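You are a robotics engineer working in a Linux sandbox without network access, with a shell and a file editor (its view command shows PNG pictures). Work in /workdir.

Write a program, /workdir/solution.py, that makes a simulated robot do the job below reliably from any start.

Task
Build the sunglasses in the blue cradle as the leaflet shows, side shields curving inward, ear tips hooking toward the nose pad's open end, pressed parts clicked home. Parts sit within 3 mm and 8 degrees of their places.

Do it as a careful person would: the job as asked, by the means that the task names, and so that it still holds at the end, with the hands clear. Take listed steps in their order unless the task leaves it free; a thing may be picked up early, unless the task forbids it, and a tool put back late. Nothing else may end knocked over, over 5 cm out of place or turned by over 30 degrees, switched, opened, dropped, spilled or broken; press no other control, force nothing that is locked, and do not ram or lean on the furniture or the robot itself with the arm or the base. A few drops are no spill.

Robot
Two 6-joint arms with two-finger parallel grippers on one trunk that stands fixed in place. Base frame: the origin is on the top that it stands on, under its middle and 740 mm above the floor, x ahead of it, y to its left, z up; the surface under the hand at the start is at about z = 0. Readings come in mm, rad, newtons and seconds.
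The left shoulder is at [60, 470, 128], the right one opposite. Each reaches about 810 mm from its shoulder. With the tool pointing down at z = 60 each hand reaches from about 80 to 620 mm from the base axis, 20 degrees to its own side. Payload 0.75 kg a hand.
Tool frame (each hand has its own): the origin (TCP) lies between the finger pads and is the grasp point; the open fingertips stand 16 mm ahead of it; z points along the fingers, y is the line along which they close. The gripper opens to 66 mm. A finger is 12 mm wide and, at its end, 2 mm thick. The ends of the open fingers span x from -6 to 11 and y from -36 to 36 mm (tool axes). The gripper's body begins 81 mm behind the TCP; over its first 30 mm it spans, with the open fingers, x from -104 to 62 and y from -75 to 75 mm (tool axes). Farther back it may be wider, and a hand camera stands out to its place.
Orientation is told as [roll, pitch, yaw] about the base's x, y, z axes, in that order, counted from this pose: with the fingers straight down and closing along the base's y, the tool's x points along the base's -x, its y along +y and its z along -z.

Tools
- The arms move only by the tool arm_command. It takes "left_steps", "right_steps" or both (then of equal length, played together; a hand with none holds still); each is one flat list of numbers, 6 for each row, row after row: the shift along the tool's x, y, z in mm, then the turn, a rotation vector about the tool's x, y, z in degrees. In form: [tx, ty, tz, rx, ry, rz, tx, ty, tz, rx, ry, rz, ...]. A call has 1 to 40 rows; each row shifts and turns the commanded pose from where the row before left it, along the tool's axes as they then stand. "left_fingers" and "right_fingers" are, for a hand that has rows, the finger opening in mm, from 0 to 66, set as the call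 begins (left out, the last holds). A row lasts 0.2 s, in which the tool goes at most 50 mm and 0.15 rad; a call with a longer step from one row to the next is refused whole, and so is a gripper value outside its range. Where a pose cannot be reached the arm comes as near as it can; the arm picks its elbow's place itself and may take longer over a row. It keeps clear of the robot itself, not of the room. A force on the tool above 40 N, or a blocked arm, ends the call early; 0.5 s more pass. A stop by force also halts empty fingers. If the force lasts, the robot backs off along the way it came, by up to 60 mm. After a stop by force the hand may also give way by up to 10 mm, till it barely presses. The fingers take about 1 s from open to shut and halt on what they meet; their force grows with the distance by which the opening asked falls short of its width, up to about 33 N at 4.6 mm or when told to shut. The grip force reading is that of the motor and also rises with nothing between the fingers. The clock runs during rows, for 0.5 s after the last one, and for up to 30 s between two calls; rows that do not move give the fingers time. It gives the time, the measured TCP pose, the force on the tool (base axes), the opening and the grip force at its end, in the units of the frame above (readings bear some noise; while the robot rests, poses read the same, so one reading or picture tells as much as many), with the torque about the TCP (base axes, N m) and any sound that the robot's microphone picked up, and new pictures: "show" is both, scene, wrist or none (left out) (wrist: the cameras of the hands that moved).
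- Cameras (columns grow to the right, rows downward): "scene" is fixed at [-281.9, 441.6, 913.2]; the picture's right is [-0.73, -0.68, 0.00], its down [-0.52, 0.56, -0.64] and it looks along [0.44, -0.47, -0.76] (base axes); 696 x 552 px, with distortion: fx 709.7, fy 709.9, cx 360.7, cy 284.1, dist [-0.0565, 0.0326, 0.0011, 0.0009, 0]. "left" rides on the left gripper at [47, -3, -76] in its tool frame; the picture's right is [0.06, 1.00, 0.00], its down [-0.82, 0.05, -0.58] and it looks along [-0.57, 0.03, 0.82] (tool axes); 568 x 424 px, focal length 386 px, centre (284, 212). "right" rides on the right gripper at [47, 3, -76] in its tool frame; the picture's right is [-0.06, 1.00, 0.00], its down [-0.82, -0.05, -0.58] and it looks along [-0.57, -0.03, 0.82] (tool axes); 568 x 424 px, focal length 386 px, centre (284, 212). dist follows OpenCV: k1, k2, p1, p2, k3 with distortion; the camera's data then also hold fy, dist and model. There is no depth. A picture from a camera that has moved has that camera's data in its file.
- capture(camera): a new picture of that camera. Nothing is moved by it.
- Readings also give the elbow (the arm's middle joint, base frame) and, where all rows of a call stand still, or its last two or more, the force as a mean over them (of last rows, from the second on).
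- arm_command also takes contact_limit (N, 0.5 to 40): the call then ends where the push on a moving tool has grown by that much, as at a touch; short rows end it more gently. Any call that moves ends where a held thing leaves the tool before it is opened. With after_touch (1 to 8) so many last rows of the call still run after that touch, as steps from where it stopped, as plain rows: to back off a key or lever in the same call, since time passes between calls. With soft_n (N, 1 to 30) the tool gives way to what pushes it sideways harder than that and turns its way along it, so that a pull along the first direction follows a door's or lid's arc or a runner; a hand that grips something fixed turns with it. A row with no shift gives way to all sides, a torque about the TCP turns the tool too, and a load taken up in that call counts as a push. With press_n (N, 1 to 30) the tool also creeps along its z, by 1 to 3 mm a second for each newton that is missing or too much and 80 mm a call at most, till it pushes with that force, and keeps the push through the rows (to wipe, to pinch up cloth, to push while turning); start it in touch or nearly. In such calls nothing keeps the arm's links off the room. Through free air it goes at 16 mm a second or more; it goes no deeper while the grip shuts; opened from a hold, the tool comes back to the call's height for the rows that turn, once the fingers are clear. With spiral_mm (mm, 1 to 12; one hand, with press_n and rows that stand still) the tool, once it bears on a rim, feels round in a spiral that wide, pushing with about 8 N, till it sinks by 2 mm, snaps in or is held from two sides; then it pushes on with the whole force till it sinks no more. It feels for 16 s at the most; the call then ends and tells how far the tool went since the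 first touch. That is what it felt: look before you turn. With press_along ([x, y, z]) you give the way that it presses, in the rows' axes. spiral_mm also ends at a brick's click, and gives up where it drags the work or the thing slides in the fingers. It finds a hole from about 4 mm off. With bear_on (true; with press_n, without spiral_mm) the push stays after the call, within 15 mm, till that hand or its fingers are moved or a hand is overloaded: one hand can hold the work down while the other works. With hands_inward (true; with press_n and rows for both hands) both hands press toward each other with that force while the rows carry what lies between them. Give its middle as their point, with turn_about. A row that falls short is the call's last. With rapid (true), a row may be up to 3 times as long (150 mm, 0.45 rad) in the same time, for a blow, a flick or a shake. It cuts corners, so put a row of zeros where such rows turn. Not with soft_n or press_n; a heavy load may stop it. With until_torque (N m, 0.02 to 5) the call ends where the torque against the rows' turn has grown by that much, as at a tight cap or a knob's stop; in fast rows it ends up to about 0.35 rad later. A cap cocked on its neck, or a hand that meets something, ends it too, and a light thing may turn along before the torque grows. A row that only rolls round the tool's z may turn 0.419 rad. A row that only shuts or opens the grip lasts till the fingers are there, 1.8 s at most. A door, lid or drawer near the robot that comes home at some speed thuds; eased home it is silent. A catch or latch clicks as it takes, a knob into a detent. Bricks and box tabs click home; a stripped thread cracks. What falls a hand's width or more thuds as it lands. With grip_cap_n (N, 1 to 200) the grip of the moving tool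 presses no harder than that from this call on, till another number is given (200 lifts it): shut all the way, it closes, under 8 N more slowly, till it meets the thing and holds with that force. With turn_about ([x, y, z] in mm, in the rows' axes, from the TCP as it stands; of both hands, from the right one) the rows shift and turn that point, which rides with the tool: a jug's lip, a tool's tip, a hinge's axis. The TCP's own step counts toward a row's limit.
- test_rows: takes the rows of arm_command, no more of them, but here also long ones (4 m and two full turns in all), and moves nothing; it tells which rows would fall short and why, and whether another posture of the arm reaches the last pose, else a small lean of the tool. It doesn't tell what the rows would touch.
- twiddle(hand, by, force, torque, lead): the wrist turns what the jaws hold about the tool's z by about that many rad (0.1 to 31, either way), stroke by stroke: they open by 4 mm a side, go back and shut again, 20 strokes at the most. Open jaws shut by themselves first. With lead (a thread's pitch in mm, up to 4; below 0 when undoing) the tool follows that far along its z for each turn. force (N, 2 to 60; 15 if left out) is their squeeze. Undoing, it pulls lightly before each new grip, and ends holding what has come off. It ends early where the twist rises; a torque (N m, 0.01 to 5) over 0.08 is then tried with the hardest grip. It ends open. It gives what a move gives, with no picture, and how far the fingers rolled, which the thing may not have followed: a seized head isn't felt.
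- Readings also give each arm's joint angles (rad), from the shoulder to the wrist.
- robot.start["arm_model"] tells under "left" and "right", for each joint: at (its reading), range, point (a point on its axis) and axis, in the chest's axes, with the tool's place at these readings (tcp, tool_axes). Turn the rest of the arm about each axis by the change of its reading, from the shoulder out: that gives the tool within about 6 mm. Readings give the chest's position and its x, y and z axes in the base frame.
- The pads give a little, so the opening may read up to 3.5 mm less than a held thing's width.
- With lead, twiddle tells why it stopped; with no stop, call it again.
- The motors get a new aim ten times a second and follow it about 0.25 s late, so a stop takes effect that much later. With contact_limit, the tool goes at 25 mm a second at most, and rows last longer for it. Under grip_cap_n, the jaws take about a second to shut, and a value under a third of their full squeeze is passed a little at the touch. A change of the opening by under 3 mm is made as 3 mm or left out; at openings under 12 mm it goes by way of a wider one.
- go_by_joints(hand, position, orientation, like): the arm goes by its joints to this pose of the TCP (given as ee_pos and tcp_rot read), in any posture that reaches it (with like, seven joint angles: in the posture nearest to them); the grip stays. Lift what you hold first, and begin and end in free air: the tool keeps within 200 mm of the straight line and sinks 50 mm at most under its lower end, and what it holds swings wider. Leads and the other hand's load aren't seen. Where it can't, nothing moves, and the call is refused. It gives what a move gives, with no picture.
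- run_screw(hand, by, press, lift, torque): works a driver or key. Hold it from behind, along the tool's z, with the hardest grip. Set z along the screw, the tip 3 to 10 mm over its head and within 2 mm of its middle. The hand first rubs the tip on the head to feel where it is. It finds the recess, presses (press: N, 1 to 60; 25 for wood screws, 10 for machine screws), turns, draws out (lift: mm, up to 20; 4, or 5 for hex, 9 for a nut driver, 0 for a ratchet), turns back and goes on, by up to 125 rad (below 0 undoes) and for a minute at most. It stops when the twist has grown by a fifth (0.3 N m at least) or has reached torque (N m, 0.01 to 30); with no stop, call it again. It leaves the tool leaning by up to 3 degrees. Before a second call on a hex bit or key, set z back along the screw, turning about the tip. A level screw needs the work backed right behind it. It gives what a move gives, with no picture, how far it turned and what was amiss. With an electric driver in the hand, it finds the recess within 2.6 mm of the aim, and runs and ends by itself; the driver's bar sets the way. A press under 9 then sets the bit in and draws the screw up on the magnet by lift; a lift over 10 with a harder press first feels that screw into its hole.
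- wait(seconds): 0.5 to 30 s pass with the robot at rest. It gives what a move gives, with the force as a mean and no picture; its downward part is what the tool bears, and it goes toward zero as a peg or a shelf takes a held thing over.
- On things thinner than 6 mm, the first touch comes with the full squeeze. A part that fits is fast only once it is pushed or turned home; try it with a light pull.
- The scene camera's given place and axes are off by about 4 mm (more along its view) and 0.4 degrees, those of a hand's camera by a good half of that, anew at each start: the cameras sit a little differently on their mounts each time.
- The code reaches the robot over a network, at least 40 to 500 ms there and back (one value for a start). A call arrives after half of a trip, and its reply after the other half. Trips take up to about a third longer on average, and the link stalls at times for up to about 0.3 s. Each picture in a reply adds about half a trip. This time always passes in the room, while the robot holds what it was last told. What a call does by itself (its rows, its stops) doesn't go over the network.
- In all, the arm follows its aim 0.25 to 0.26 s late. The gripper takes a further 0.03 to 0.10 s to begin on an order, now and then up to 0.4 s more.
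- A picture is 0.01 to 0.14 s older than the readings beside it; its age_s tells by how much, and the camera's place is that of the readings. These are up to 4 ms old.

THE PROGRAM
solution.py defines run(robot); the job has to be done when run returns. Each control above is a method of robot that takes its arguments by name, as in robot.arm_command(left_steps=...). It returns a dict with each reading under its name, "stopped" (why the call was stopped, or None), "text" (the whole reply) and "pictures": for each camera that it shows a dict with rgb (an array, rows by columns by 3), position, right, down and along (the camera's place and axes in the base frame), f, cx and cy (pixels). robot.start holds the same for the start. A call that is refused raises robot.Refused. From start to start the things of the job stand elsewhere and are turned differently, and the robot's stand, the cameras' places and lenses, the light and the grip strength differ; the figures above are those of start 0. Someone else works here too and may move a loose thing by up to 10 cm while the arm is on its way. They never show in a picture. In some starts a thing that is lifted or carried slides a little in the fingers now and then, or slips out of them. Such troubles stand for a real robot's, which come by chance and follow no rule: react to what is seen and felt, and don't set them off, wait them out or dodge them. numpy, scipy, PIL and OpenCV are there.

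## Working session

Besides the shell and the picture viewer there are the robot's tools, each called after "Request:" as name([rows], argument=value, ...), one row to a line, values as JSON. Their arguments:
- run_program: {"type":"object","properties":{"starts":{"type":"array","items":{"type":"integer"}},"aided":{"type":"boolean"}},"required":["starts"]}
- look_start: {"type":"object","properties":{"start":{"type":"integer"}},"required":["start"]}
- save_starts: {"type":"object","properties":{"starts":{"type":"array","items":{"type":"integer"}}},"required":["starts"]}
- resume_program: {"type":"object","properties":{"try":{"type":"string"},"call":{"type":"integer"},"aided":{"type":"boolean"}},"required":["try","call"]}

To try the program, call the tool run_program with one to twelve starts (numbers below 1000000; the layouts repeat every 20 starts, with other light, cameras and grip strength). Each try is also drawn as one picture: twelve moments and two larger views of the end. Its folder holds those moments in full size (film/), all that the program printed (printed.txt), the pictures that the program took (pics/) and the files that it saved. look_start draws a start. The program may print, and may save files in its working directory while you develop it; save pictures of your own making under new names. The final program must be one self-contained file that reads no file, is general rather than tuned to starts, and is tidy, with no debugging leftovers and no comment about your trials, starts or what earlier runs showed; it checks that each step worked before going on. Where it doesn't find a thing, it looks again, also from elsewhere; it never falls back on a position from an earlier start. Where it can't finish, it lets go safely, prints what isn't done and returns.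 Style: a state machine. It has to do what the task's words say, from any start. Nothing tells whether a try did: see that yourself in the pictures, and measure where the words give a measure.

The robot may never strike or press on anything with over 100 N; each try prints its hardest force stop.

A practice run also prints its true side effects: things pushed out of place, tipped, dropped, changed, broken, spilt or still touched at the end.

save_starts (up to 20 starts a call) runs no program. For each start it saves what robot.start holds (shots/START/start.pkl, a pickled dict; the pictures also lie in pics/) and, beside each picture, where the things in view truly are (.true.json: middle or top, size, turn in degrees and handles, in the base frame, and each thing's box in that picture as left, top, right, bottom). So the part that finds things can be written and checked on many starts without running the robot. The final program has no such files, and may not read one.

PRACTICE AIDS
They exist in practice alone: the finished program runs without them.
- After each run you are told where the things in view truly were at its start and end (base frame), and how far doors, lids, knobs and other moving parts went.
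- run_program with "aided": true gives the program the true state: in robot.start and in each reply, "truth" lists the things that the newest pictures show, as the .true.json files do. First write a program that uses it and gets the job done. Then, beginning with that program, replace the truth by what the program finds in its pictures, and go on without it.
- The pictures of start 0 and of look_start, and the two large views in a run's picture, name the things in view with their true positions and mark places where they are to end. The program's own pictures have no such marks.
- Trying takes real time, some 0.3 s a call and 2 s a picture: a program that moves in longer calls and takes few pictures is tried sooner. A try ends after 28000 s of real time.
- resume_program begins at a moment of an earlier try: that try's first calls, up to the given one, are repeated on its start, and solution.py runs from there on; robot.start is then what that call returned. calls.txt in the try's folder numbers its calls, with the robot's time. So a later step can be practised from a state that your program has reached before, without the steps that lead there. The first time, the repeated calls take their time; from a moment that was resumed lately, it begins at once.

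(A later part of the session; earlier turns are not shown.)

```bash
cd /workdir && cat src/f_job.py
```

```text
# ---------------------------------------------------------------- the state machine

MOST_TROUBLES = 10          # for one part, before the job is given up
PAD_STIFFNESS = 40.0        # N for each mm by which the opening reads less than what is held
FIRM = 31.0                 # N: the press that clicks a part home
VIEWS = [((185, 90), 350, 35), ((185, 270), 350, 35), ((400, 100), 400, 0), ((170, 60), 260, 12), ((440, 400), 380, 0)]
SLIDES = [(0.4, 0.5, 0.8, 0.03, 0.02, 0.03), (3, 0.5, 4, 0.04, 0.2, 0.04), (7, 0.5, 9, 0.05, 0.45, 0.05)]
FEELERS = [(0, 0), (0.7, 0), (-0.7, 0), (0, 0.6), (0, -0.6), (1.4, 0), (-1.4, 0)]    # mm beside a mouth, in turn


def upright_spread(placed, point, spreads, across=Y):
    """The spread of a part's pose about a point: along two level axes, the second near across, and up."""
    forth = unit(np.cross(across, Z))
    return spread_about(spreads, inverse(placed) @ pose(np.c_[forth, np.cross(Z, forth), Z], point))


class Job:
    """Each state is a method that gives the next state. A Trouble in any of them leads to recover."""

    def __init__(self, robot):
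        self.world = World(robot)
        self.part, self.arm, self.plan, self.gripped = self.world.parts[0], self.world.arms[0], None, None
        self.surveys, self.overview, self.earlier_clicks = 0, [], 0

    def run(self):
        state = self.survey
        while state:
            try:
                state = state()
            except Trouble as trouble:
                print(f'{self.part.name}: {trouble}')
                self.part.troubles += 1
                state = self.recover if self.part.troubles < MOST_TROUBLES + 3 else None
        missing = [part.name for part in self.world.parts if not part.done]
        print('Not done: ' + ', '.join(missing) if missing else 'The sunglasses are built.')

    def clicks(self):
        return sum(arm.clicks for arm in self.world.arms)

    def clicked(self):
        """Whether the part in work has been heard to click."""
        return self.clicks() > self.earlier_clicks

    # -------- finding

    def survey(self):
        """Looks over the table with each hand in turn, from other places each time."""
        world, pictures = self.world, []
        self.surveys, self.overview, world.board_found = self.surveys + 1, [], False
        world.park(reversed(world.arms))
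        for arm in reversed(world.arms):
            if not world.held(arm):
                arm.grip(66)
            for (x, y), distance, pitch in VIEWS:
                strays = world.random.uniform(-1, 1, (6, 3)) * (40, 50, 0.5) * (self.surveys > 1)
                tools = (looking_at((x + dx, y * arm.side + dy, 0), distance, yaw, pitch * DEG) for dx, dy, yaw in strays)
                for tool in [tool for tool in tools if world.stands_free(arm, tool)][:1]:
                    world.travel(arm, tool)
                    pictures.append(self.find_board(arm))
            world.park([arm])
        if sum(picture.shows_board for picture in pictures) < 4:
            world.board_found = False
            raise Trouble('the board is not seen')
        world.see_room(pictures)
        self.overview = pictures
        return self.carry if self.holder() else self.find

    def find_board(self, arm):
        """One picture of the survey; the board is sought in all of it if it is not where it was."""
        world, picture = self.world, arm.picture()
        if not arm.seated and not world.held(arm):
            arm.seated = world.calibration.see_fingers(picture)
        if self.surveys > 1 or world.board_found:
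            world.take_in(picture)
        if not picture.shows_board and not world.board_found:
            world.calibration.place_board(guess_board(picture, arm.tool() @ world.calibration.mount(arm.side)))
            world.take_in(picture)
        world.board_found |= picture.shows_board
        return picture

    def find(self):
        """Takes a close look at what the survey shows of the parts that are missing."""
        world = self.world
        for part in world.parts:
            if part.carrier is None:
                points = sightings(part.kind.shape, [world.view(picture) for picture in self.overview])
                any(self.identify(part, point) for point in points[:5])
        self.overview = []
        if self.part.carrier is None:
            raise Trouble('it is not found')
        return self.survey if self.surveys < 2 and not all(part.carrier for part in world.parts) else self.choose

    def circle(self, point, count):
        """Yields an arm again and again, each time with its camera on a point from another side."""
        world = self.world
        arm, tools = world.lookouts(point, 0.7 * self.part.troubles)
        world.park(other for other in world.arms if other is not arm)
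        arm.grip(66)
        for tool in tools[:count]:
            world.travel(arm, tool)
            yield arm

    def identify(self, part, point):
        """Finds how a part lies near a point, from as many sides as it takes to be sure."""
        world, shape, pictures, placed = self.world, part.kind.shape, [], None
        part.carrier = None
        for arm in self.circle(point, 5):
            pictures.append(world.look(arm))
            if len(pictures) > 1:
                views = [world.view(picture) for picture in pictures]
                near = [seen for seen in sightings(shape, views) if size(seen - point) < 35]
                middle = near[0] if near else point
                placed, lead = recognise(shape, middle, world.floors(middle), views)
                if lead > 0.12 if placed is not None else len(pictures) > 1 + bool(near):
                    break
        if placed is not None:
            part.ride(world.board, placed)
        return placed is not None

    def sight(self, picture, part, spreads):
        """Finds a part that stands still in a picture, near where it is thought to be."""
        shape, placed = part.kind.shape, part.placed
        spread = upright_spread(placed, apply(placed, shape.middle), spreads)
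        view = self.world.view(picture, part)
        found = track(shape, placed, spread, view)
        return found if found is None or shape.is_round else without_depth(shape, found, placed, spread, view)

    # -------- taking

    def choose(self):
        """Turns to the next part of the leaflet and plans how to move it."""
        world = self.world
        waiting = [part for part in world.parts if not part.done]
        if not waiting:
            return self.inspect
        part = self.part = waiting[0]
        if part.carrier is None:
            return self.survey
        for twin in waiting[1:] * (not part.troubles):
            if twin.kind is part.kind and twin.carrier and twin.placed[1, 3] > part.placed[1, 3]:
                (part.carrier, part.local), (twin.carrier, twin.local) = ((twin.carrier, twin.local),
                                                                          (part.carrier, part.local))
        world.park(world.arms)
        if world.way_home(part) is not None:
            return self.coax
        self.plan = world.plan(part, part.placed, world.picks(part, part.placed))
        if self.plan:
            self.arm = self.plan.arm
            return self.pick
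        if part.troubles % 2:
            return self.free
        part.carrier = None
        raise Trouble('there is no way to grip it')

    def pick(self):
        """Comes down on the part with open fingers, watching it, and grips it."""
        world, part, arm, grasp = self.world, self.part, self.arm, self.plan.grasp
        way, opening = way_in(part.placed @ grasp.hand), world.access(arm, part, part.placed, grasp)[1]

        def hand(height):
            return shift(-height * way) @ part.placed @ grasp.hand

        misses, part.misses = part.misses, (*part.misses, (arm, hand(0)[:3, :3]))
        arm.grip(opening)
        hover = world.headroom(arm, hand(0), opening, world.scene(arm), way=way)
        world.travel(arm, hand(hover + 10))
        arm.reach(hand(hover))
        for height in (hover, 16):
            arm.lower(hand(height), way=way, near=4)
            placed = self.sight(world.look(arm), part, [2, 2, 0.3, 0.03, 0.03, 0.05])
            if placed is not None:
                part.ride(world.board, placed)
            elif height < hover or in_view(arm, apply(part.placed, grasp.pinch.middle)):
                part.carrier = None
                raise Trouble('it is not where it was')
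        if arm.lower(hand(0), way=way, stride=5) > 2:
            raise Trouble('the fingers met something on the way down')
        arm.grip(0, part.kind.squeeze)
        if not self.grips():
            arm.grip(opening)
            raise Trouble('the fingers did not close on it')
        part.misses = misses
        return self.lift

    def grips(self):
        width = self.plan.grasp.pinch.width
        return (0.45 * width if self.part.kind.soft else width - 3.5) < self.arm.gap < width + 1.5

    def holder(self):
        return self.arm if self.part.carrier == self.arm.tool else None

    def lift(self):
        """Measures the part in the fingers while its height is known, and lifts it clear."""
        world, part, arm, pinch = self.world, self.part, self.arm, self.plan.grasp.pinch
        part.ride(arm.tool, part.placed)
        part.local = self.gripped = between_pads(part.local, pinch)
        self.watch(self.world.look(arm), [1.5, 0.5, 0.4, 0.03, 0.04, 0.03])
        self.gripped = part.local
        world.calibration.after_contact(0.5)
        self.withdraw(arm)
        if not self.grips() or not self.watch(world.look(arm)):
            raise Trouble('it is not seen in the fingers')
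        return self.carry

    def watch(self, picture, spreads=SLIDES[0]):
        """Finds the held part in a picture: as it was gripped, or else slid in the fingers."""
        part, arm = self.part, self.arm
        shape, view, tool = part.kind.shape, self.world.view(picture, part), arm.tool()
        guess, best, pinch = tool @ self.gripped, -1, self.plan.grasp.pinch
        share = (arm.gap + arm.squeeze / PAD_STIFFNESS) / pinch.width
        squashed = part.kind.soft and share < 0.95
        if squashed:
            shape = shape.squashed(pinch.middle, pinch.axis, share)
        for widths, enough in zip((spreads, *SLIDES[1:]), (0.8, 0.4, 0)):
            spread = upright_spread(guess, apply(tool, FINGERTIP), widths, tool[:3, 1])
            placed = track(shape, guess, spread, view)
            if placed is not None and (fit := even_agreement(shape, placed, view)) > best + 0.12:
                part.ride(arm.tool, without_depth(shape, placed, guess, spread, view) if squashed else placed)
                best, self.gripped = fit, self.gripped if widths is spreads else part.local
            if best > enough:
                break
        return best >= 0

    def withdraw(self, arm):
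        """Takes a hand straight up until it is clear of all things, also if it then opens, or as far as it can."""
        world, tool, height = self.world, arm.tool(), 0
        scene, held = world.scene(arm), world.held(arm)
        openings = [arm.gap] if held else [arm.gap, 66]
        while any(world.room(arm, shift(0, 0, height) @ tool, opening, scene, held) < CLEAR for opening in openings):
            height += 10
            if height > 160 or np.isinf(world.strain(arm, shift(0, 0, height + 10) @ tool)):
                break
        if height:
            arm.rise(height)

    # -------- carrying and fitting

    def carry(self):
        """Takes the held part above where it is to go; plans anew if it sits otherwise than planned."""
        world, part, arm = self.world, self.part, self.arm
        slid = to_twist(part.local @ self.plan.grasp.hand)
        if size(slid[3:]) > 8 * DEG or size(apply(from_twist(slid), FINGERTIP) - FINGERTIP) > 4:
            grasp = Grasp(self.plan.grasp.pinch, inverse(part.local))
            self.plan = world.plan(part, None, [(arm, grasp, 0)]) or self.plan
        self.hover()
        return self.set_down if self.plan.symmetry is None else self.insert

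    def hover(self):
        world, arm = self.world, self.arm
        height = world.headroom(arm, self.holding(0), arm.gap, world.scene(arm), world.held(arm)) or 60
        world.travel(arm, self.holding(height + 10))
        arm.reach(self.holding(height), self.part.local[:3, 3])

    def holding(self, height, aside=(0, 0)):
        """The tool pose that has the held part so far above where it is to go."""
        part, plan = self.part, self.plan
        if plan.symmetry is None:
            return shift(*aside, height) @ plan.target @ inverse(part.local)
        place = self.world.frame() @ part.place
        if part.mate:
            top = apply(part.mate.placed, (0, 0, place[2, 3] + min(height, part.kind.lead) - part.mate.placed[2, 3]))
            place[:2, 3] = top[:2]
        return place @ shift(*aside, height) @ plan.symmetry @ inverse(part.local)

    def sight_mouth(self):
        """One picture that shows the held part together with what it goes on."""
        world, mate, fitting = self.world, self.part.mate, self.plan.symmetry is not None
        picture = world.look(self.arm)
        if not self.grips() or not self.watch(picture):
            raise Trouble('it is not seen in the fingers')
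        if fitting and not picture.shows_board:
            world.board_found = False
            raise Trouble('the frame is not seen')
        if fitting and mate:
            seated = world.frame() @ mate.place
            spread = upright_spread(seated, seated[:3, 3], [0.3, 0.3, 0.2, 0.006, 0.006, 0.01])
            placed = track(mate.kind.shape, seated, spread, world.view(picture, mate))
            mate.ride(world.frame, seated if placed is None else placed)

    def sink(self, height, aside=(0, 0), **options):
        """Lowers the held part to a height above its place; gives the distance that is left."""
        return self.arm.lower(self.holding(height, aside), self.part.local[:3, 3], **options)

    def insert(self):
        """Aims the part at its mouth, feels it in, and presses it home if that is done in the grip."""
        part, kind, arm = self.part, self.part.kind, self.arm
        self.earlier_clicks = self.clicks()
        for aside in FEELERS:
            for above, near in ((16, 4), (5, 1.5)):
                self.sink(kind.lead + above, aside, near=near)
                self.sight_mouth()
            self.sink(max(kind.lead + 1.5, kind.let_go), aside, stride=2)
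            if self.sink(kind.entered, aside, stride=2.5) < 2.5:
                break
            arm.rise(kind.lead + 22 - (arm.error(self.holding(0)) @ -Z))
            self.world.calibration.after_contact(0.5)
        else:
            raise Trouble('it does not go in')
        if kind.seated_by == 'grip':
            self.sink(-4, aside, stride=2, press=FIRM, within=9)
            if not self.clicked():
                raise Trouble('it does not click')
        elif self.sink(kind.let_go, aside, stride=8, near=1) > 4:
            raise Trouble('it sticks on the way down')
        self.let_go(self.world.frame, self.world.frame() @ part.place)
        return self.check

    def let_go(self, carrier, placed):
        """Opens the fingers as wide as there is room, and withdraws."""
        world, part, arm, pinch = self.world, self.part, self.arm, self.plan.grasp.pinch

        def room(opening):
            return min(world.room(arm, shift(0, 0, up) @ arm.tool(), opening, scene, enough=2) for up in (0, 10, 25))

        part.ride(carrier, placed)
        scene = world.scene(arm, part)
        openings = [min(pinch.width + slack, 66) for slack in (pinch.slacks[0] + 8, *pinch.slacks)]
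        arm.grip(next((opening for opening in openings if room(opening) > room(pinch.width) - 0.5), openings[-1]))
        world.calibration.after_contact()
        self.withdraw(arm)

    def set_down(self):
        """Puts the part on the mat, from where it can be gripped better."""
        part = self.part
        self.sink(14, near=4)
        self.sight_mouth()
        self.sink(bottom(part.kind.shape, self.plan.settled) - bottom(part.kind.shape, self.plan.target) - 0.5, stride=3)
        self.let_go(self.world.board, self.plan.settled)
        return self.review

    def review(self):
        """Looks how a part lies that has been put down."""
        part = self.part
        part.troubles += 1
        if part.troubles >= MOST_TROUBLES or not self.identify(part, apply(part.placed, part.kind.shape.middle)):
            raise Trouble('it does not lie where it was put down')
        return self.choose

    def check(self):
        """Looks whether the part is in its place, and goes on by what is still to do."""
        world, part = self.world, self.part
        middle = apply(world.frame() @ part.place, part.kind.shape.middle)
        arms = itertools.chain([self.arm], self.circle(middle, 3))
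        if not any(self.shows_in_place(world.look(arm), part) for arm in arms):
            self.identify(part, middle)
            raise Trouble('it is not in its place')
        if self.to_be_pressed(part):
            return self.press
        part.done, self.earlier_clicks = True, self.clicks()
        return self.choose

    def to_be_pressed(self, part):
        return part.kind.seated_by == 'fingertips' and not part.done and not self.clicked()

    def shows_in_place(self, picture, part):
        """Whether a picture shows a part seated, or lying ready to be pressed home."""
        placed = self.sight(picture, part, [1, 1, 1.5, 0.05, 0.05, 0.04])
        if placed is None:
            return False
        away = to_twist(inverse(self.world.frame() @ part.place) @ placed)
        height, lean = (6, 12) if self.to_be_pressed(part) else (2.5, 7)
        aside = 1.8 if part.kind.shape.is_round else 2.5
        return size(away[:2]) < aside and away[2] < height and size(away[3:]) < lean * DEG

    def poise(self, point, way=0 * X):
        """Brings shut fingertips just above a point of the part, turned so that they can go on along a way.
        Gives the arm, and a function for its tool's pose at a height above the point."""
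        world = self.world
        arm, turned = world.plan_touch(self.part, point, way)
        self.arm, own = arm, apply(inverse(world.frame()), point)

        def hand(height):
            return shift(apply(world.frame(), own) + height * Z) @ turned

        world.park(other for other in world.arms if other is not arm)
        arm.grip(0)
        hover = world.headroom(arm, hand(0), 0, world.scene(arm)) or 60
        world.travel(arm, hand(hover + 10))
        arm.reach(hand(hover))
        arm.lower(hand(12), near=4)
        world.look(arm)
        arm.lower(hand(4), stride=5, near=1.5)
        return arm, hand

    def press(self):
        """Clicks the part home with the shut fingertips."""
        world, part = self.world, self.part
        arm, hand = self.poise(apply(world.frame() @ part.place, part.kind.shape.vertices[:, 2].max() * Z))
        arm.lower(hand(-5), stride=2, press=FIRM, within=11)
        world.calibration.after_contact()
        self.withdraw(arm)
        if not self.clicked():
            arm.grip(66)
            part.troubles += 1
            if part.troubles >= MOST_TROUBLES:
                raise Trouble('it does not click')
        return self.check

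    def drag(self, point, way):
        """Lays the shut fingertips on a point of the part and draws it along a level way."""
        arm, hand = self.poise(point, way)
        arm.lower(hand(-5), stride=2)
        arm.go(shift(0, 0, -1.5) @ arm.aim)
        for _ in range(12):
            left = arm.error(shift(way) @ hand(0)) * (1, 1, 0)
            if left @ way <= 0.7 * size(way):
                break
            arm.go(shift(min(size(left), 4) * unit(left)) @ arm.aim)
        self.world.calibration.after_contact()
        self.withdraw(arm)
        arm.grip(66)

    def coax(self):
        """Levels a lens that lies askew on its rim, by a touch near its high edge, and draws it in."""
        world, part = self.world, self.part
        way = world.way_home(part)
        outward = unit(-way + 1e-3 * X)
        self.drag(top_of(part.kind.shape, part.placed) + 16.5 * outward + 2 * Z, way - outward)
        part.ride(world.frame, world.frame() @ part.place)
        return self.check

    def free(self):
        """Draws a part that cannot be gripped into the open."""
        part, way = self.part, self.world.way_out(self.part)
        self.drag(top_of(part.kind.shape, part.placed), way)
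        part.ride(self.world.board, shift(way) @ part.placed)
        return self.review

    # -------- trouble, and the end

    def recover(self):
        """Frees the hands, sees whether and how the part is still held, and picks up the job from there."""
        world, part, holder = self.world, self.part, self.holder()
        for arm in world.arms:
            with contextlib.suppress(Trouble):
                self.withdraw(arm)
        seen = holder and self.watch(world.look(holder)) and self.grips()
        if holder and holder.gap < 1:
            part.carrier = None
        if part.troubles >= MOST_TROUBLES:
            return self.finish
        if not world.board_found:
            return self.survey
        if self.holder():
            return self.carry if seen else self.put_aside
        return self.find if self.overview else self.choose

    def put_aside(self):
        """Puts the held part gently on a free spot of the mat, as it is."""
        world, part, arm = self.world, self.part, self.arm
        shape, placed, grasp = part.kind.shape, part.placed, Grasp(self.plan.grasp.pinch, inverse(part.local))
        plans = []
        for room, spot in world.free_spots(part):
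            target = shift(*(spot - apply(placed, shape.middle))[:2], spot[2] - bottom(shape, placed)) @ placed
            plans.append(Plan(arm, grasp, target, world.strain(arm, target @ grasp.hand) + 60 / room))
        plan = world.cheapest(part, None, plans)
        if not plan:
            raise Trouble('there is no room to put it down')
        self.plan = plan
        self.hover()
        self.sink(0, stride=6)
        self.let_go(world.board, plan.target)
        return self.review

    def inspect(self):
        """Looks at the whole work from several sides, till each part has been seen in its place."""
        world, unseen = self.world, self.world.parts
        for arm in self.circle(apply(world.frame(), 60 * Z), 6):
            picture = world.look(arm)
            unseen = [part for part in unseen if not self.shows_in_place(picture, part)]
            if not unseen:
                break
        for part in unseen:
            part.done = False
        return self.finish

    def finish(self):
        """Puts down what is still held and takes the hands away."""
        if self.holder():
            self.put_aside()
        self.world.park(self.world.arms)


def in_view(arm, point):
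    """Whether a point is well inside the picture of a hand's camera."""
    return angle(apply(inverse(arm.tool() @ MOUNTS[arm.side]), point), Z) < 24 * DEG


def top_of(shape, placed):
    """A point on top of a shape, near its centre of gravity."""
    above = pose(TOOL_DOWN, apply(placed, shape.weight) + 500 * Z)
    centre = min(apply(inverse(above) @ placed, shape.centres), key=lambda centre: size(centre[:2]))
    ray = centre / centre[2]
    return apply(above, ray * cast(seen_from(above, [(shape, placed)]), ray[None])[0])


def between_pads(local, pinch):
    """A part's pose in the tool once the fingers have squared and centred it."""
    axis, middle = local[:3, :3] @ pinch.axis, apply(local, pinch.middle)
    squared = turned_about(middle, turn_vector(turn_between(axis, np.sign(axis[1]) * Y))) @ local
    return shift(0, -middle[1], 0) @ squared


def run(robot):
    Job(robot).run()
```

```bash
cd /workdir && cat src/e_plan.py
```

```text
# ---------------------------------------------------------------- the parts of the leaflet

@dataclass
class Pinch:
    """Two faces by which a part can be held: the middle between them, the line along which the fingers
    close, the width, and how far the fingertips may reach past the middle, the best first. Only a firm
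    pinch is good enough for fitting the part; the others serve to move it or to turn it over."""
    middle: tuple
    axis: np.ndarray
    width: float
    depths: tuple
    cost: float = 0.0
    firm: bool = True
    slacks: tuple = (16, 11, 7, 5)      # by how much the open fingers may be wider


@dataclass(eq=False)
class Grasp:
    pinch: Pinch
    hand: np.ndarray            # the tool's pose in the part
    cost: float = 0.0


@dataclass(eq=False)
class Kind:
    """A kind of part. It is seated by 'grip' (pressed while held), by 'fingertips' (let go, then
    pressed from above) or by its own 'weight'."""
    shape: Shape
    pinches: list
    lead: float                 # height above its place at which it meets its mate
    entered: float              # height from which its mate guides it
    seated_by: str
    symmetries: tuple = (IDENTITY,)
    soft: bool = False
    squeeze: float = FULL_GRIP
    let_go: float = 0.0         # height above its place at which the fingers open

    def grasps(self):
        grasps = []
        for pinch, sense, swing in itertools.product(self.pinches, (1, -1), np.arange(0, 360, 10) * DEG):
            closing, along = sense * pinch.axis, turn(swing * pinch.axis) @ (X if pinch.axis[2] else -Z)
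            for rank, depth in enumerate(pinch.depths):
                hand = pose(np.c_[np.cross(closing, along), closing, along], pinch.middle + depth * along)
                hand = hand @ shift(-FINGERTIP)
                if gap_between([(GRIPPER, hand), *fingers_at(hand, pinch.width + 1)], [(self.shape, IDENTITY)], 1) > 0:
                    grasps.append(Grasp(pinch, hand, pinch.cost + 0.7 * rank))
        return grasps


@dataclass(eq=False)
class Part:
    name: str
    kind: Kind
    place: np.ndarray           # where it belongs, in the frame
    store: np.ndarray = None    # where the board has a holder for it
    mate: 'Part' = None         # the temple that it goes on
    carrier: object = None      # gives the pose of what it rides on; None while it is not found
    local: np.ndarray = None
    done: bool = False
    troubles: int = 0
    misses: tuple = ()          # the arms and tool rotations with which gripping it has failed

    @property
    def placed(self):
        return self.carrier() @ self.local

    def ride(self, carrier, placed):
        self.carrier, self.local = carrier, inverse(carrier()) @ placed


HALF_TURN = pose(turn(np.pi * Z))


def leaflet_parts():
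    """The parts in the leaflet's order. The nose pad's legs and the tips' hooks point along -x."""
    lens = Kind(lens_shape(), [Pinch((0, 0, 2), turn(k * np.pi / 4 * Z) @ X, 42, (0, -1)) for k in range(4)],
                3.0, 5.0, 'fingertips', let_go=5.0,
                symmetries=tuple(turned_about(2 * Z, flip * X) @ pose(turn(k * np.pi / 2 * Z))
                                 for flip in (0, np.pi) for k in range(4)))
    nose = Kind(nose_shape(), [Pinch((0, 0, 6.5), Y, 12.1, (2.5, 1)), Pinch((3, 0, 6.5), Y, 12.1, (2.5, 1), 0.6),
                               Pinch((-19.5, 0, 6.5), Y, 22, (2.5, 1), 2, False),
                               Pinch((0, 0, 5.5), Z, 11, (3, 1.5), 1, False)],
                5.7, 0.0, 'fingertips', soft=True, squeeze=8.0)
    shield = Kind(shield_shape(), [Pinch((0, 0, 15), Y, 11.1, (5, 2, -2)),
                                   Pinch((0, 10.9, 4.4), X, 49, (5, 3, 1), 1, False),
                                   Pinch((0, -3.5, 11), X, 18.5, (1.5, 0), 3, False),
                                   Pinch((0, 0, 11), Z, 22, (2, 0), 1, False)], 91.0, 70.0, 'weight')
    parts = [Part(f'{name} lens', lens, shift(0, side * RIM_Y, 21), shift(PEDESTAL_X, side * PEDESTAL_Y, 21))
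             for name, side in (('left', 1), ('right', -1))]
    parts.append(Part('nose pad', nose, shift(STUD_X, 0, 24)))
    temples, shields, tips = [], [], []
    for name, side, colour, tip_colour in (('left', 1, 'red', 'yellow'), ('right', -1, 'blue', 'green')):
        def at(height):
            return shift(SOCKET_X, side * SOCKET_Y, height)
        temple = Kind(temple_shape(colour), [Pinch((0, 0, 42), X, 11.8, (6, 2, 0.5, -1.5, -3)),
                                             Pinch((0, 0, 42), Y, 4.6, (6, 3, 0), 1)],
                      10.0, 4.0, 'grip', (IDENTITY, HALF_TURN))
        tip = Kind(tip_shape(tip_colour), [Pinch((0, 0, 10), Y, 9, (3, 1)),
                                           Pinch((0, 0, 8), X, 12.9, (3, 1, -1), 1, slacks=(44, 16, 11, 7, 5))],
                   14.5, 8.5, 'grip', soft=True)
        temples.append(Part(f'{colour} temple', temple, at(20), shift(HOLDER_X, -side * HOLDER_Y, BOARD_TOP)))
        shields.append(Part(f'{name} shield', shield, at(30) @ (HALF_TURN if side > 0 else IDENTITY), mate=temples[-1]))
        tips.append(Part(f'{tip_colour} ear tip', tip, at(106.5), shift(HOLDER_X, side * PEG_Y, 15), temples[-1]))
    return parts + temples + shields + tips


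# ---------------------------------------------------------------- the room, and plans in it

CLEAR = 22.0        # mm kept from all things on the way between two places
FOOT = 580.0        # mm to either side: so far the table reaches at least, since the arms stand on it
ELBOW_ROOM = 74.0   # mm that an elbow's middle keeps from the table's edge, where a wall may stand
STEEPEST = 53 * DEG
REGRIP = 12.0       # what setting a part down and gripping it anew counts for among the costs


def way_in(tool):
    """The most nearly downward direction that keeps a thing between the open fingers."""
    return unit(tool[2, 1] * tool[:3, 1] - Z)


@dataclass
class Plan:
    """How to take a part from one pose to another: to its place, or to where it can be gripped anew."""
    arm: Arm
    grasp: Grasp
    target: np.ndarray
    cost: float
    symmetry: np.ndarray = None     # how the part is turned in its place
    settled: np.ndarray = None      # how it comes to lie, if it is set down
    effort: float = 0.0             # what it will then still cost


class World:
    """Where things are, and what the arms can do among them."""

    def __init__(self, robot):
        self.calibration = Calibration()
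        self.board, self.frame = self.calibration.board, self.calibration.frame
        self.arms = [Arm(robot, name, self.calibration) for name in ('left', 'right')]
        self.parts = leaflet_parts()
        for part in self.parts:
            if part.store is not None:
                part.carrier, part.local = self.board, part.store
        self.edges, self.leaflet, self.board_found = {1: FOOT, -1: FOOT}, None, False
        self.random = np.random.default_rng(0)

    @property
    def furniture(self):
        walls = [(WALL, shift(0, side * (edge + 15) - 15, 0)) for side, edge in self.edges.items()]
        return [(TABLE, IDENTITY), (STANDS, IDENTITY), *walls] + [(LEAFLET, self.leaflet)] * (self.leaflet is not None)

    def see_room(self, pictures):
        plane, pale = map_wood([self.view(picture) for picture in pictures])
        self.edges = {side: max(FOOT, find_edge(plane, pale, side)) for side in (1, -1)}
        leaflet = find_leaflet(plane, pale)
        self.leaflet = self.leaflet if leaflet is None else leaflet

    def held(self, arm):
        return [(part.kind.shape, part.local) for part in self.parts if part.carrier == arm.tool]

    def around(self, arm, without=None):
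        """Everything but the board, the frame, and this arm with what it holds."""
        other = self.arms[arm is self.arms[0]]
        return [*self.furniture, *hand_at(other.side, other.tool()), *fingers_at(other.tool(), other.gap),
                *((part.kind.shape, part.placed) for part in self.parts
                  if part.carrier not in (None, arm.tool) and part is not without)]

    def scene(self, arm, without=None):
        return [(BOARD, self.board()), (FRAME, self.frame())] * self.board_found + self.around(arm, without)

    def take_in(self, picture):
        arm = self.arms[picture.side < 0]
        self.calibration.see_board(picture, seen_from(self.board(), self.around(arm)), self.held(arm))
        return picture

    def look(self, arm):
        return self.take_in(arm.picture())

    def view(self, picture, without=None):
        arm, camera = self.arms[picture.side < 0], self.board() @ picture.camera
        fingers = fingers_at(camera @ inverse(self.calibration.mount(arm.side)), picture.gap)
        held = [(part.kind.shape, part.placed) for part in self.parts if part.carrier == arm.tool and part is not without]
        return View(picture, camera, self.scene(arm, without) + fingers + held)

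    def floors(self, point):
        """The heights on which a thing with its middle at a point may lie."""
        fixed = [(BOARD, self.board()), (FRAME, self.frame()), (TABLE, IDENTITY)]
        rays = np.array([Z, Z + 0.024 * X, Z - 0.024 * X, Z + 0.024 * Y, Z - 0.024 * Y])
        heights = np.maximum(500 - cast(seen_from(pose(TOOL_DOWN, (*point[:2], 500)), fixed), rays)[0], 0)
        return sorted({3 * round(height / 3) for height in heights if height < max(point[2], heights.min() + 1)})

    def elbow_room(self, arm, tool):
        return self.edges[arm.side] - ELBOW_ROOM - arm.side * elbow(arm.side, backward(arm.side, tool))[1]

    def allowed(self, arm, tool):
        """Whether the robot lets a hand come so near its own stands."""
        near = gap_between(hand_at(arm.side, tool) + fingers_at(tool, 66), [(STANDS, IDENTITY)], 60) < 60
        return not near or arm.allows(self.calibration.joints(arm.side, tool))

    def strain(self, arm, tool):
        """The cost of a tool pose to an arm; infinite where it is out of reach."""
        joints = self.calibration.joints(arm.side, tool)
        spare = to_spare(joints)
        if spare < 0.04 or self.elbow_room(arm, tool) < 0:
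            return np.inf
        return 0.08 / spare + (size(tool[:2, 3] - shoulder(arm.side)[:2]) / 500) ** 3 + 0.1 * joints[5] ** 2

    def room(self, arm, tool, opening, scene, held=(), enough=CLEAR + 3):
        """The gap that a hand leaves to a scene. The gripper's body is known less well than its fingers."""
        tips = gap_between(fingers_at(tool, opening) + seen_from(inverse(tool), held), scene, enough)
        return gap_between(hand_at(arm.side, tool), scene, tips + 5) - 5

    def headroom(self, arm, tool, opening, scene, held=(), way=-Z):
        """How far back along its way in a hand is clear of all things; None if it cannot get there."""
        for height in range(30, 170, 10):
            if np.isinf(self.strain(arm, shift(-(height + 10) * way) @ tool)):
                break
            if self.room(arm, shift(-height * way) @ tool, opening, scene, held) >= CLEAR:
                return height
        return None

    def access(self, arm, part, placed, grasp):
        """The cost of coming to a part, or leaving it, with open fingers, and the best opening for that."""
        tool, scene = placed @ grasp.hand, self.scene(arm, part)
        best, way = (np.inf, None), way_in(tool)
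        if self.room(arm, tool, grasp.pinch.width, scene, enough=2) < 0.7:
            return best
        scene.append((part.kind.shape, placed))
        for slack in grasp.pinch.slacks:
            if best[0] < 6 / slack:
                break
            opening, least = min(grasp.pinch.width + slack, 66), 6.0
            for height in (0, 8, 20, 40, 70):
                wanted = min(1 + height / 12, 3)
                least = min(least, self.room(arm, shift(-height * way) @ tool, opening, scene, enough=6) + 1 - wanted)
                if least < 0.7:
                    break
            if least >= 0.7 and 3 / least < best[0]:
                best = 3 / least, opening
        possible = best[1] and self.headroom(arm, tool, best[1], scene, way=way) and self.allowed(arm, tool)
        return best if possible else (np.inf, None)

    def cheapest(self, part, placed, plans, then=lambda plan: True):
        """The best of some plans that leaves room for the hand. placed is None for a part that is held."""
        best, picks = None, {}
        for plan in sorted(plans, key=lambda plan: plan.cost):
            if plan.cost == np.inf or best and plan.cost > best.cost - 2:
                break
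            key = plan.arm, plan.grasp
            if key not in picks:
                picks[key] = 1 if placed is None else self.access(plan.arm, part, placed, plan.grasp)[0]
            if np.isfinite(picks[key]):
                plan.cost += picks[key] + self.access(plan.arm, part, plan.target, plan.grasp)[0]
                if plan.cost < (best.cost if best else np.inf) and then(plan):
                    best = plan
        return best

    def picks(self, part, placed):
        """The arms and grasps that can reach a part at a pose, with their costs."""
        leaning = [(grasp, grasp.cost + tilt_cost(-placed[2, :3], grasp, 0.7)) for grasp in part.kind.grasps]
        picks = []
        for (grasp, cost), arm in itertools.product((entry for entry in leaning if entry[1] < np.inf), self.arms):
            tool = placed @ grasp.hand
            misses = sum(missed is arm and size(turn_vector(rotation.T @ tool[:3, :3])) < 25 * DEG
                         for missed, rotation in part.misses)
            picks.append((arm, grasp, cost + self.strain(arm, tool) + 5 * misses))
        return [pick for pick in picks if pick[2] < np.inf]

    def plan_fitting(self, part, placed, picks):
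        """The best plan that takes a part straight to its place."""
        plans, kind = [], part.kind
        for (arm, grasp, cost), symmetry in itertools.product(picks, kind.symmetries):
            target = self.frame() @ shift(0, 0, kind.let_go) @ part.place @ symmetry
            cost += 1.5 * tilt_cost(-target[2, :3], grasp) + 3 * (symmetry is not kind.symmetries[0])
            if cost < np.inf and grasp.pinch.firm:
                cost += 3 * blindness(kind.shape, grasp) if part.mate else 0
                cost += max(self.strain(arm, shift(0, 0, up) @ target @ grasp.hand) for up in (0, kind.lead + 40))
                plans.append(Plan(arm, grasp, target, cost, symmetry))
        return self.cheapest(part, placed, plans)

    def openness(self, part, points):
        """For each point, how far off the nearest thing other than the part stands."""
        probe = Shape([disc(0, 0, 1, 1, 80, 'mat', '', 4)])
        scene = [(HOLDERS, self.board()), *self.around(self.arms[0], part)]
        scene = [(shape, placed) for shape, placed in scene if shape is not TABLE]
        return [(gap_between([(probe, shift(point))], scene, 45), point) for point in points]

    def free_spots(self, part):
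        """A few points of the mat, well apart, with the most room for a part and the fingers."""
        margin = min(part.kind.shape.radius, 30)
        grid = itertools.product(np.arange(BOARD_X[0] + margin + 5, BOARD_X[1] - margin, 10), range(-210, 211, 10))
        points = [apply(self.board(), (x, y, BOARD_TOP)) for x, y in grid]
        spots = []
        for room, point in best_of(self.openness(part, points), len(points)):
            if room > margin + 4 and all(size(point - other) > 70 for _, other in spots):
                spots.append((room, point))
        return spots[:6]

    def plan_resting(self, part, placed, picks):
        """The best plan that sets a part down where, and how, it is easier to take on from."""
        shape, plans, spots = part.kind.shape, [], self.free_spots(part)
        least, onward = efforts(part.kind)
        sides = [(face, effort) for face, effort in zip(shape.resting_faces, least) if effort < np.inf]
        for (arm, grasp, cost), (face, effort) in itertools.product(picks, sides):
            down, trouble = stance(shape, face, grasp)
            for (room, spot), yaw in itertools.product(spots * bool(trouble < np.inf), np.arange(0, 360, 30) * DEG):
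                settled = lying(shape, face, yaw, spot, spot[2])
                target = settled @ turned_about(shape.middle, turn_vector(turn_between(down, face)))
                target = shift(0, 0, spot[2] - bottom(shape, target)) @ target
                total = (cost + trouble + effort + 30 / room + self.strain(arm, target @ grasp.hand)
                         + size(spot[:2] - (self.frame() @ part.place)[:2, 3]) / 300)
                plans.append(Plan(arm, grasp, target, total, settled=settled, effort=effort))
        outcomes = {}

        def leads_on(plan):
            key = plan.settled.tobytes()
            if key not in outcomes:
                picks = self.picks(part, plan.settled)
                if plan.effort < REGRIP:
                    outcomes[key] = self.plan_fitting(part, plan.settled, picks)
                else:
                    outcomes[key] = any(self.access(arm, part, plan.settled, grasp)[1] for arm, grasp, cost in picks
                                        if cost + onward[grasp] < plan.effort + 4)
            return outcomes[key]
        return self.cheapest(part, placed, plans, leads_on)

    def plan(self, part, placed, picks):
        return self.plan_fitting(part, placed, picks) or self.plan_resting(part, placed, picks)

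    def plan_touch(self, part, point, way):
        """The arm, and its tool's pose about the fingertips, that best touch a part and go on along a way."""
        choices = []
        for arm, yaw, pitch in itertools.product(self.arms, range(0, 360, 15), (0, 25, 45)):
            turned = pose(tool_rotation(yaw * DEG, pitch * DEG)) @ shift(-FINGERTIP)
            move = to_twist(inverse(arm.tool()) @ shift(point) @ turned)
            cost = self.strain(arm, shift(point) @ turned) + pitch / 5 + size(move[:3]) / 100 + size(move[3:])
            choices += [(-cost, arm, turned)] * bool(cost < np.inf)
        for _, arm, turned in best_of(choices, len(choices)):
            scene = self.scene(arm, part)
            tools = [shift(point + share * way + up * Z) @ turned for share in (0, 0.5, 1) for up in (0, 15)]
            if (all(self.room(arm, tool, 0, scene, enough=2) > 1 for tool in tools)
                    and all(self.headroom(arm, tool, 0, scene) and self.allowed(arm, tool) for tool in tools[::4])):
                return arm, turned
        raise Trouble('the fingertips cannot get at it')

    def way_home(self, part):
        """The level way to its place, for a round part that lies askew there; otherwise None."""
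        shape = part.kind.shape
        way = apply(self.frame() @ part.place, shape.middle) - apply(part.placed, shape.middle)
        return way * (1, 1, 0) if shape.is_round and size(way) < 14 else None

    def way_out(self, part):
        """A short level way on which a part slides freely to where it has the most room."""
        shape, scene = part.kind.shape, self.scene(self.arms[0], part)
        middle = apply(part.placed, shape.middle) * (1, 1, 0)

        def merit(room, end):
            passed = [(shape, shift(share * (end - middle) + 2 * Z) @ part.placed) for share in (0.25, 0.5, 0.75, 1)]
            return gap_between(passed, scene, 1) > 0, room

        ends = self.openness(part, [middle + 28 * turn(k * np.pi / 6 * Z) @ X for k in range(12)])
        return max(ends, key=lambda entry: merit(*entry))[1] - middle

    def stands_free(self, arm, tool):
        return (self.strain(arm, tool) < np.inf and self.room(arm, tool, 66, self.scene(arm), self.held(arm)) >= CLEAR
                and self.allowed(arm, tool))

    def lookouts(self, point, twist):
        """An arm and the tool poses from which its camera sees a point freely, from several sides."""
        def poses(arm):
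            scene, radial = self.scene(arm), twist + np.arctan2(*(point - shoulder(arm.side))[1::-1])
            for azimuth, pitch in ((60, 12), (-35, 0), (125, 0), (-110, 0), (15, 30), (90, 28), (-70, 28),
                                   (180, 0), (150, -12), (-150, -12)):
                for distance in (230, 280, 340, 190):
                    tool = looking_at(point, distance, radial + azimuth * arm.side * DEG, pitch * DEG)
                    if (self.stands_free(arm, tool)
                            and cast(seen_from(tool @ MOUNTS[arm.side], scene), Z[None])[0][0] > distance - 25):
                        yield tool
                        break
        choices = [(arm, list(poses(arm))) for arm in self.arms]
        return max(choices, key=lambda choice: min(len(choice[1]), 3) + choice[0].side * point[1] / 1000)

    def park(self, arms):
        for arm in arms:
            parked = pose(tool_rotation(0), (260, 400 * arm.side, 230))
            if size(arm.error(parked)) > 40:
                self.travel(arm, parked)

    def travel(self, arm, tool):
        """Takes a hand to a pose by a way that is clear of all things."""
        scene, held, ends = self.scene(arm), self.held(arm), [arm.tool(), tool]
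        first, last = (min(CLEAR, self.room(arm, end, arm.gap, scene, held)) for end in ends)
        elbow_room = min(0, self.elbow_room(arm, ends[0])) - 4

        def clear(postures, widening):
            """Whether the room stays as wide as at the start, and widens by this share of the way."""
            gone = 0
            for start, end in zip(postures, postures[1:]):
                length, along = way_length(arm.side, start, end), 0
                while along < length:
                    step = self.calibration.tool(arm.side, forward(arm.side, start + (end - start) * along / length))
                    room = self.room(arm, step, arm.gap, scene, held)
                    if self.elbow_room(arm, step) < elbow_room or room < min(first + widening * gone, last) - 3:
                        return False
                    along, gone = along + max(room, 4), gone + max(room, 4)
            return True

        level = max(end[2, 3] for end in ends)
        for widening, attempt in itertools.product((0.15, 0), range(160 * (last > 6))):
            lift, stray = 25 * (attempt % 8), 10 * (attempt // 8)
            vias = [shift(*self.random.normal(0, stray, 2), level + lift - end[2, 3]) @ end for end in ends]
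            postures = [self.calibration.joints(arm.side, via) for via in (ends[0], *vias * (attempt > 0), tool)]
            if min(map(to_spare, postures[1:])) > 0.02 and clear(postures, widening):
                arm.follow(postures[1:])
                if arm.adrift and self.room(arm, tool, arm.gap, scene, held, 60) > 50:
                    arm.anchor()
                return
        raise Trouble('there is no clear way for the hand')


def tilt_cost(down, grasp, sideways=0.3):
    """The cost of the tool's lean when this direction of the part is down."""
    lean = angle(down, grasp.hand[:3, 2])
    return (lean / 0.6) ** 2 if lean < STEEPEST and abs(down @ grasp.hand[:3, 1]) < sideways else np.inf


def blindness(shape, grasp):
    """How much of the space just under a held part the hand's camera cannot see."""
    camera = grasp.hand @ MOUNTS[1]
    points = apply(inverse(camera), [(0, 0, -depth) for depth in (5, 9, 14, 20, 28)])
    scene = seen_from(camera, [(shape, IDENTITY), *fingers_at(grasp.hand, grasp.pinch.width)])
    return (cast(scene, points / points[:, 2:])[0] < points[:, 2]).mean()


def stance(shape, face, grasp):
    """The best way to let a part go so that it settles on a face: its direction that is down, and the cost."""
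    ways = [(face, np.inf)]
    for lean in np.array([0, 12, -12, 24, -24]) * DEG:
        down = turn(lean * grasp.hand[:3, 1]) @ face
        if tilt_cost(down, grasp) < np.inf and shape.falls_back(face, down):
            ways.append((down, tilt_cost(down, grasp) + (lean / 0.3) ** 2))
    return min(ways, key=lambda way: way[1])


@functools.cache
def efforts(kind):
    """The least cost of taking a part to its place, regrips included: from each face that it rests on,
    and from each grasp."""
    sides, grasps = kind.shape.resting_faces, kind.grasps
    lift = np.array([[grasp.cost + tilt_cost(face, grasp, 0.7) for grasp in grasps] for face in sides])
    rest = np.array([[stance(kind.shape, face, grasp)[1] for grasp in grasps] for face in sides])
    onward = np.array([min(tilt_cost(-symmetry[2, :3], grasp) for symmetry in kind.symmetries)
                       if grasp.pinch.firm else np.inf for grasp in grasps])
    for _ in range(3):
        effort = (lift + onward).min(1)
        onward = np.minimum(onward, REGRIP + (rest + effort[:, None]).min(0))
    return effort, dict(zip(grasps, onward))
```

```bash
cd /workdir && cat dev/trace.py; cat dev/x_drop.py; ls runs/046_start12 | head -30; wc -l runs/046_start12/log.txt
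```

```text
# ================= development wrapper (not part of the final program)
import builtins,re,time,pickle,traceback
_log=open('log.txt','w',buffering=1); np.set_printoptions(precision=2,suppress=True,linewidth=250)
def log(*a): builtins.print(re.sub(r'\[ ','[',re.sub(' +',' ',' '.join(map(str,a)))),file=_log)
def print(*a): builtins.print(*a); log('!!',*a)
class D: job=None; n=0; calls=0; view=None; fits=[]; steps=False; save=True
def tw(m): return to_twist(m)*[1,1,1,57.3,57.3,57.3]
def wrap(owner,name,before=None,after=None):
    f=getattr(owner,name) if owner else globals()[name]
    @functools.wraps(f)
    def g(*a,**k):
        if before: before(*a,**k)
        r=f(*a,**k)
        if after: after(r,*a,**k)
        return r
    setattr(owner,name,g) if owner else globals().__setitem__(name,g)
def draw(pic,scene,name,ks):
    im=cv2.resize(np.ascontiguousarray(pic.rgb),None,fx=2,fy=2,interpolation=cv2.INTER_CUBIC)
    for k in ks:
        e=pic.edges(scene,k)
        for p,o in zip(pic.project(apply(scene[k][1],e.points)),e.outline):
            cv2.circle(im,tuple(int(v) for v in ((p+.5)*2-.5)*16),12,(255,0,255) if o else (0,255,0),-1,cv2.LINE_AA,4)
    cv2.imwrite(name+'.jpg',im[::-1,::-1,::-1],[1,88])
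def now(): return max(a.reply['time_s'] for a in D.job.world.arms)
def _state(name):
    def b(self): D.job=self; log(f'== {name} [{self.part.name}] t={now():.0f} call={D.calls} cpu={time.process_time():.0f} wall={time.strftime("%H:%M:%S")}')
    return b
for _n in 'survey find choose pick lift carry insert set_down check press recover inspect finish put_aside review coax free'.split(): wrap(Job,_n,_state(_n))
def _call(r,a,control,**k):
    extra=[l for l in a.reply['text'].split('\n') if 'as far as' in l or not l.startswith(('left','right','chest','time_s','picture','hardest','stops so'))]
    if extra and not k.get('show'): log('   reply',extra)
def _count(a,control,**k): D.calls+=1
wrap(Arm,'call',_count,_call)
_c=Arm.call
def _cc(a,control,**k):
    try: _c(a,control,**k)
    except Trouble: _call(None,a,control); log('   joints',backward(a.side,a.reading),'gap',a.gap,'F',a.force); raise
Arm.call=_cc
def _pic(p,a): D.n+=1; p.n=D.n; D.truth=a.reply.get('truth')
wrap(Arm,'picture',None,_pic)
def _fb(r,c,p,st,h,search): p.tries=getattr(p,'tries',[])+[(search,round(float(r[0]),2),r[1])]
wrap(Calibration,'fit_board',None,_fb)
def _take(p,w,_):
    log(f' pic {p.n} {"L" if p.side>0 else "R"}',p.shows_board,p.tries,'board',w.board()[:2,3],'%.1f'%tw(w.board())[5],'frame',tw(inverse(w.board())@w.frame())[[0,1,5]])
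    if not p.shows_board or p.n<=10:
        v=w.view(p); draw(p,seen_from(v.camera,[(BOARD,w.board()),(FRAME,w.frame())]+v.others),f'o{p.n:03d}_board',[0,1])
wrap(World,'take_in',None,_take)
def _track(r,shape,guess,spread,view):
    w=D.job.world; p=view.picture; P=guess if r is None else r; p.k=getattr(p,'k',0)+1
    m=apply(P,shape.middle)-apply(guess,shape.middle)
    log(f'   track {shape.material}','NONE' if r is None else '','moved',m,turn_vector(P[:3,:3]@guess[:3,:3].T)*57.3,'at',apply(inverse(w.frame())@P,(0,0,0)),'out %.2f/%.2f filled %.2f'%(agreement(shape,P,[view]),agreement(shape,P,[view],1.5),Evidence(view,shape,guess,14).filled(P)))
    draw(p,seen_from(view.camera,[(shape,P)]+view.others),f'o{p.n:03d}_{p.k}{shape.material}',[0,2])
    if D.save: pickle.dump(dict(rgb=p.rgb,f=p.focal,c=p.centre,side=p.side,gap=p.gap,camera=view.camera,guess=guess,spread=spread,result=r,shape=key(shape),others=[(key(s),m) for s,m in view.others]),open(f't{p.n:03d}_{p.k}.pkl','wb'))
def key(s):
    for n in 'BOARD FRAME TABLE LEAFLET STANDS GRIPPER LINK'.split():
        if s is globals()[n]: return n
    for k in (-1,1):
        if s is FINGERS[k]: return k
    return s.material
wrap(None,'track',None,_track)
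def _rec(r,shape,middle,floors,views):
    P,lead=r; w=D.job.world
    log('   recognise',shape.material,floors,len(views),'lead %.2f'%lead,None if P is None else (apply(P,shape.middle),'tilt %.0f yaw %.0f'%(angle(P[:3,2],Z)/DEG,np.arctan2(P[1,0],P[0,0])/DEG)))
    if P is not None:
        for v in views: draw(v.picture,seen_from(v.camera,[(shape,P)]+v.others),f'o{v.picture.n:03d}_rec',[0])
wrap(None,'recognise',None,_rec)
wrap(None,'sightings',None,lambda r,s,v:log('   sightings',s.material,[p.round() for p in r[:5]]))
wrap(None,'find_leaflet',None,lambda r,p,v:(log('   leaflet',None if r is None else tw(r),D.job.world.edges),cv2.imwrite(f'map{D.n}.png',np.uint8(127+127*v))))
def _plan(pl,w,part,placed,picks):
    if pl is None: return log('   plan NONE')
    g=pl.grasp; a=(part.placed@g.hand); b=pl.target@g.hand
    log(f'   plan {pl.arm.name} pinch {g.pinch.axis} {g.pinch.width} tilt {angle(a[:3,2],-Z)/DEG:.0f}>{angle(b[:3,2],-Z)/DEG:.0f} cost {pl.cost:.1f}','REST' if pl.symmetry is None else '')
wrap(World,'plan',None,_plan)
_lower=Arm.lower
def lower(a,tool,point=FINGERTIP,**k):
    c,go,rows=D.calls,Arm.go,[]
    def traced(self,aim): go(self,aim); rows.append('%.1f,%.1f,%.1f/%.0f'%(*self.error(tool,point),self.force[2]))
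    Arm.go=traced
    try: r=_lower(a,tool,point,**k)
    finally: Arm.go=go
    log(f'   lower left {r:.1f} err',a.error(tool,point)[:2],'rot',turn_vector(tool[:3,:3]@a.tool()[:3,:3].T)*57.3,'n',D.calls-c,'F',a.force,'gap',a.gap)
    if k.get('stride',7)<=2.5 or r>k.get('near',.5)+.5: log('      steps',' '.join(rows))
    return r
Arm.lower=lower
_rise=Arm.rise
def rise(a,height):
    top,go,rows=shift(0,0,height)@a.tool(),Arm.go,[]
    def traced(self,aim): go(self,aim); rows.append(self.error(top))
    Arm.go=traced
    try: _rise(a,height)
    finally: Arm.go=go
    log(f'   rise {height:.0f} n {len(rows)} worst',np.abs(np.array(rows))[:,:2].max(0),'gap',a.gap)
Arm.rise=rise
wrap(World,'plan_touch',None,lambda r,w,p,pt,way:log('   touch',r[0].name,pt,way,'tilt %.0f'%(angle(r[1][:3,2],-Z)/DEG)))
wrap(Arm,'grip',None,lambda r,a,o,s=200:log(f'   grip {o} -> {a.gap}'))
wrap(World,'travel',None,lambda r,w,a,t:log(f'   travel {a.name} to',t[:3,3].round(),'err',a.error(t).round(1)))
wrap(Arm,'anchor',lambda a:log('   anchor lag',tw(inverse(a.reading)@a.aim)),lambda r,a:log('   anchored',not a.adrift,tw(inverse(a.reading)@a.aim)))
_run=run
def run(robot):
    try: _run(robot)
    except Exception: log(traceback.format_exc()); raise
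    log('end t',now(),'calls',D.calls,'pics',D.n,'cpu %.0f'%time.process_time())

# ---- practice only: the hand opens on the way, once for each chosen part
_init=Job.__init__
def _i(self,robot):
    _init(self,robot); w=self.world
    D.rng=np.random.default_rng(int(abs(robot.start['left_ee_pos'][0]*10+robot.start['right_ee_pos'][1]*1000)))
    todo,drops=MODES[D.rng.integers(len(MODES))]
    log('MODE',todo,drops)
    for k,p in enumerate(w.parts): p.done=k not in todo
    D.drops=[w.parts[k] for k in drops]
Job.__init__=_i
_carry=Job.carry
def _c2(self):
    if self.part in D.drops:
        D.drops.remove(self.part); w,arm=self.world,self.plan.arm
        h=w.headroom(arm,self.holding(0),arm.gap,w.scene(arm),w.held(arm)) or 60
        a,b=arm.tool(),self.holding(h+10)
        for k in range(30):
            s=D.rng.uniform(0,1); t=blend(a,b,s); t=shift(0,0,3*k)@t
            if w.strain(arm,t)<np.inf and w.room(arm,t,arm.gap,w.scene(arm),w.held(arm))>15: break
        w.travel(arm,t); log('DROP',self.part.name,s,self.part.placed[:3,3])
        arm.grip(min(66,arm.gap+25)); arm.grip(0)
        raise Trouble('injected drop')
    return _carry(self)
Job.carry=_c2
Job.inspect=lambda self:self.finish
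MODES=[((0,1),(0,1)),((3,4),(3,4)),((3,4,7,8),(7,8)),((2,3,5),(2,5))]
calls.txt
film
film.png
log.txt
map10.png
map107.png
map31.png
map86.png
o001_board.jpg
o002_board.jpg
o003_board.jpg
o004_board.jpg
o005_board.jpg
o006_board.jpg
o007_board.jpg
o008_board.jpg
o009_board.jpg
o010_board.jpg
o011_rec.jpg
o012_rec.jpg
o013_rec.jpg
o014_rec.jpg
o015_rec.jpg
o016_rec.jpg
o017_1orange.jpg
o018_1orange.jpg
o019_1orange.jpg
o019_2orange.jpg
o020_1orange.jpg
o021_1orange.jpg
660 runs/046_start12/log.txt
```

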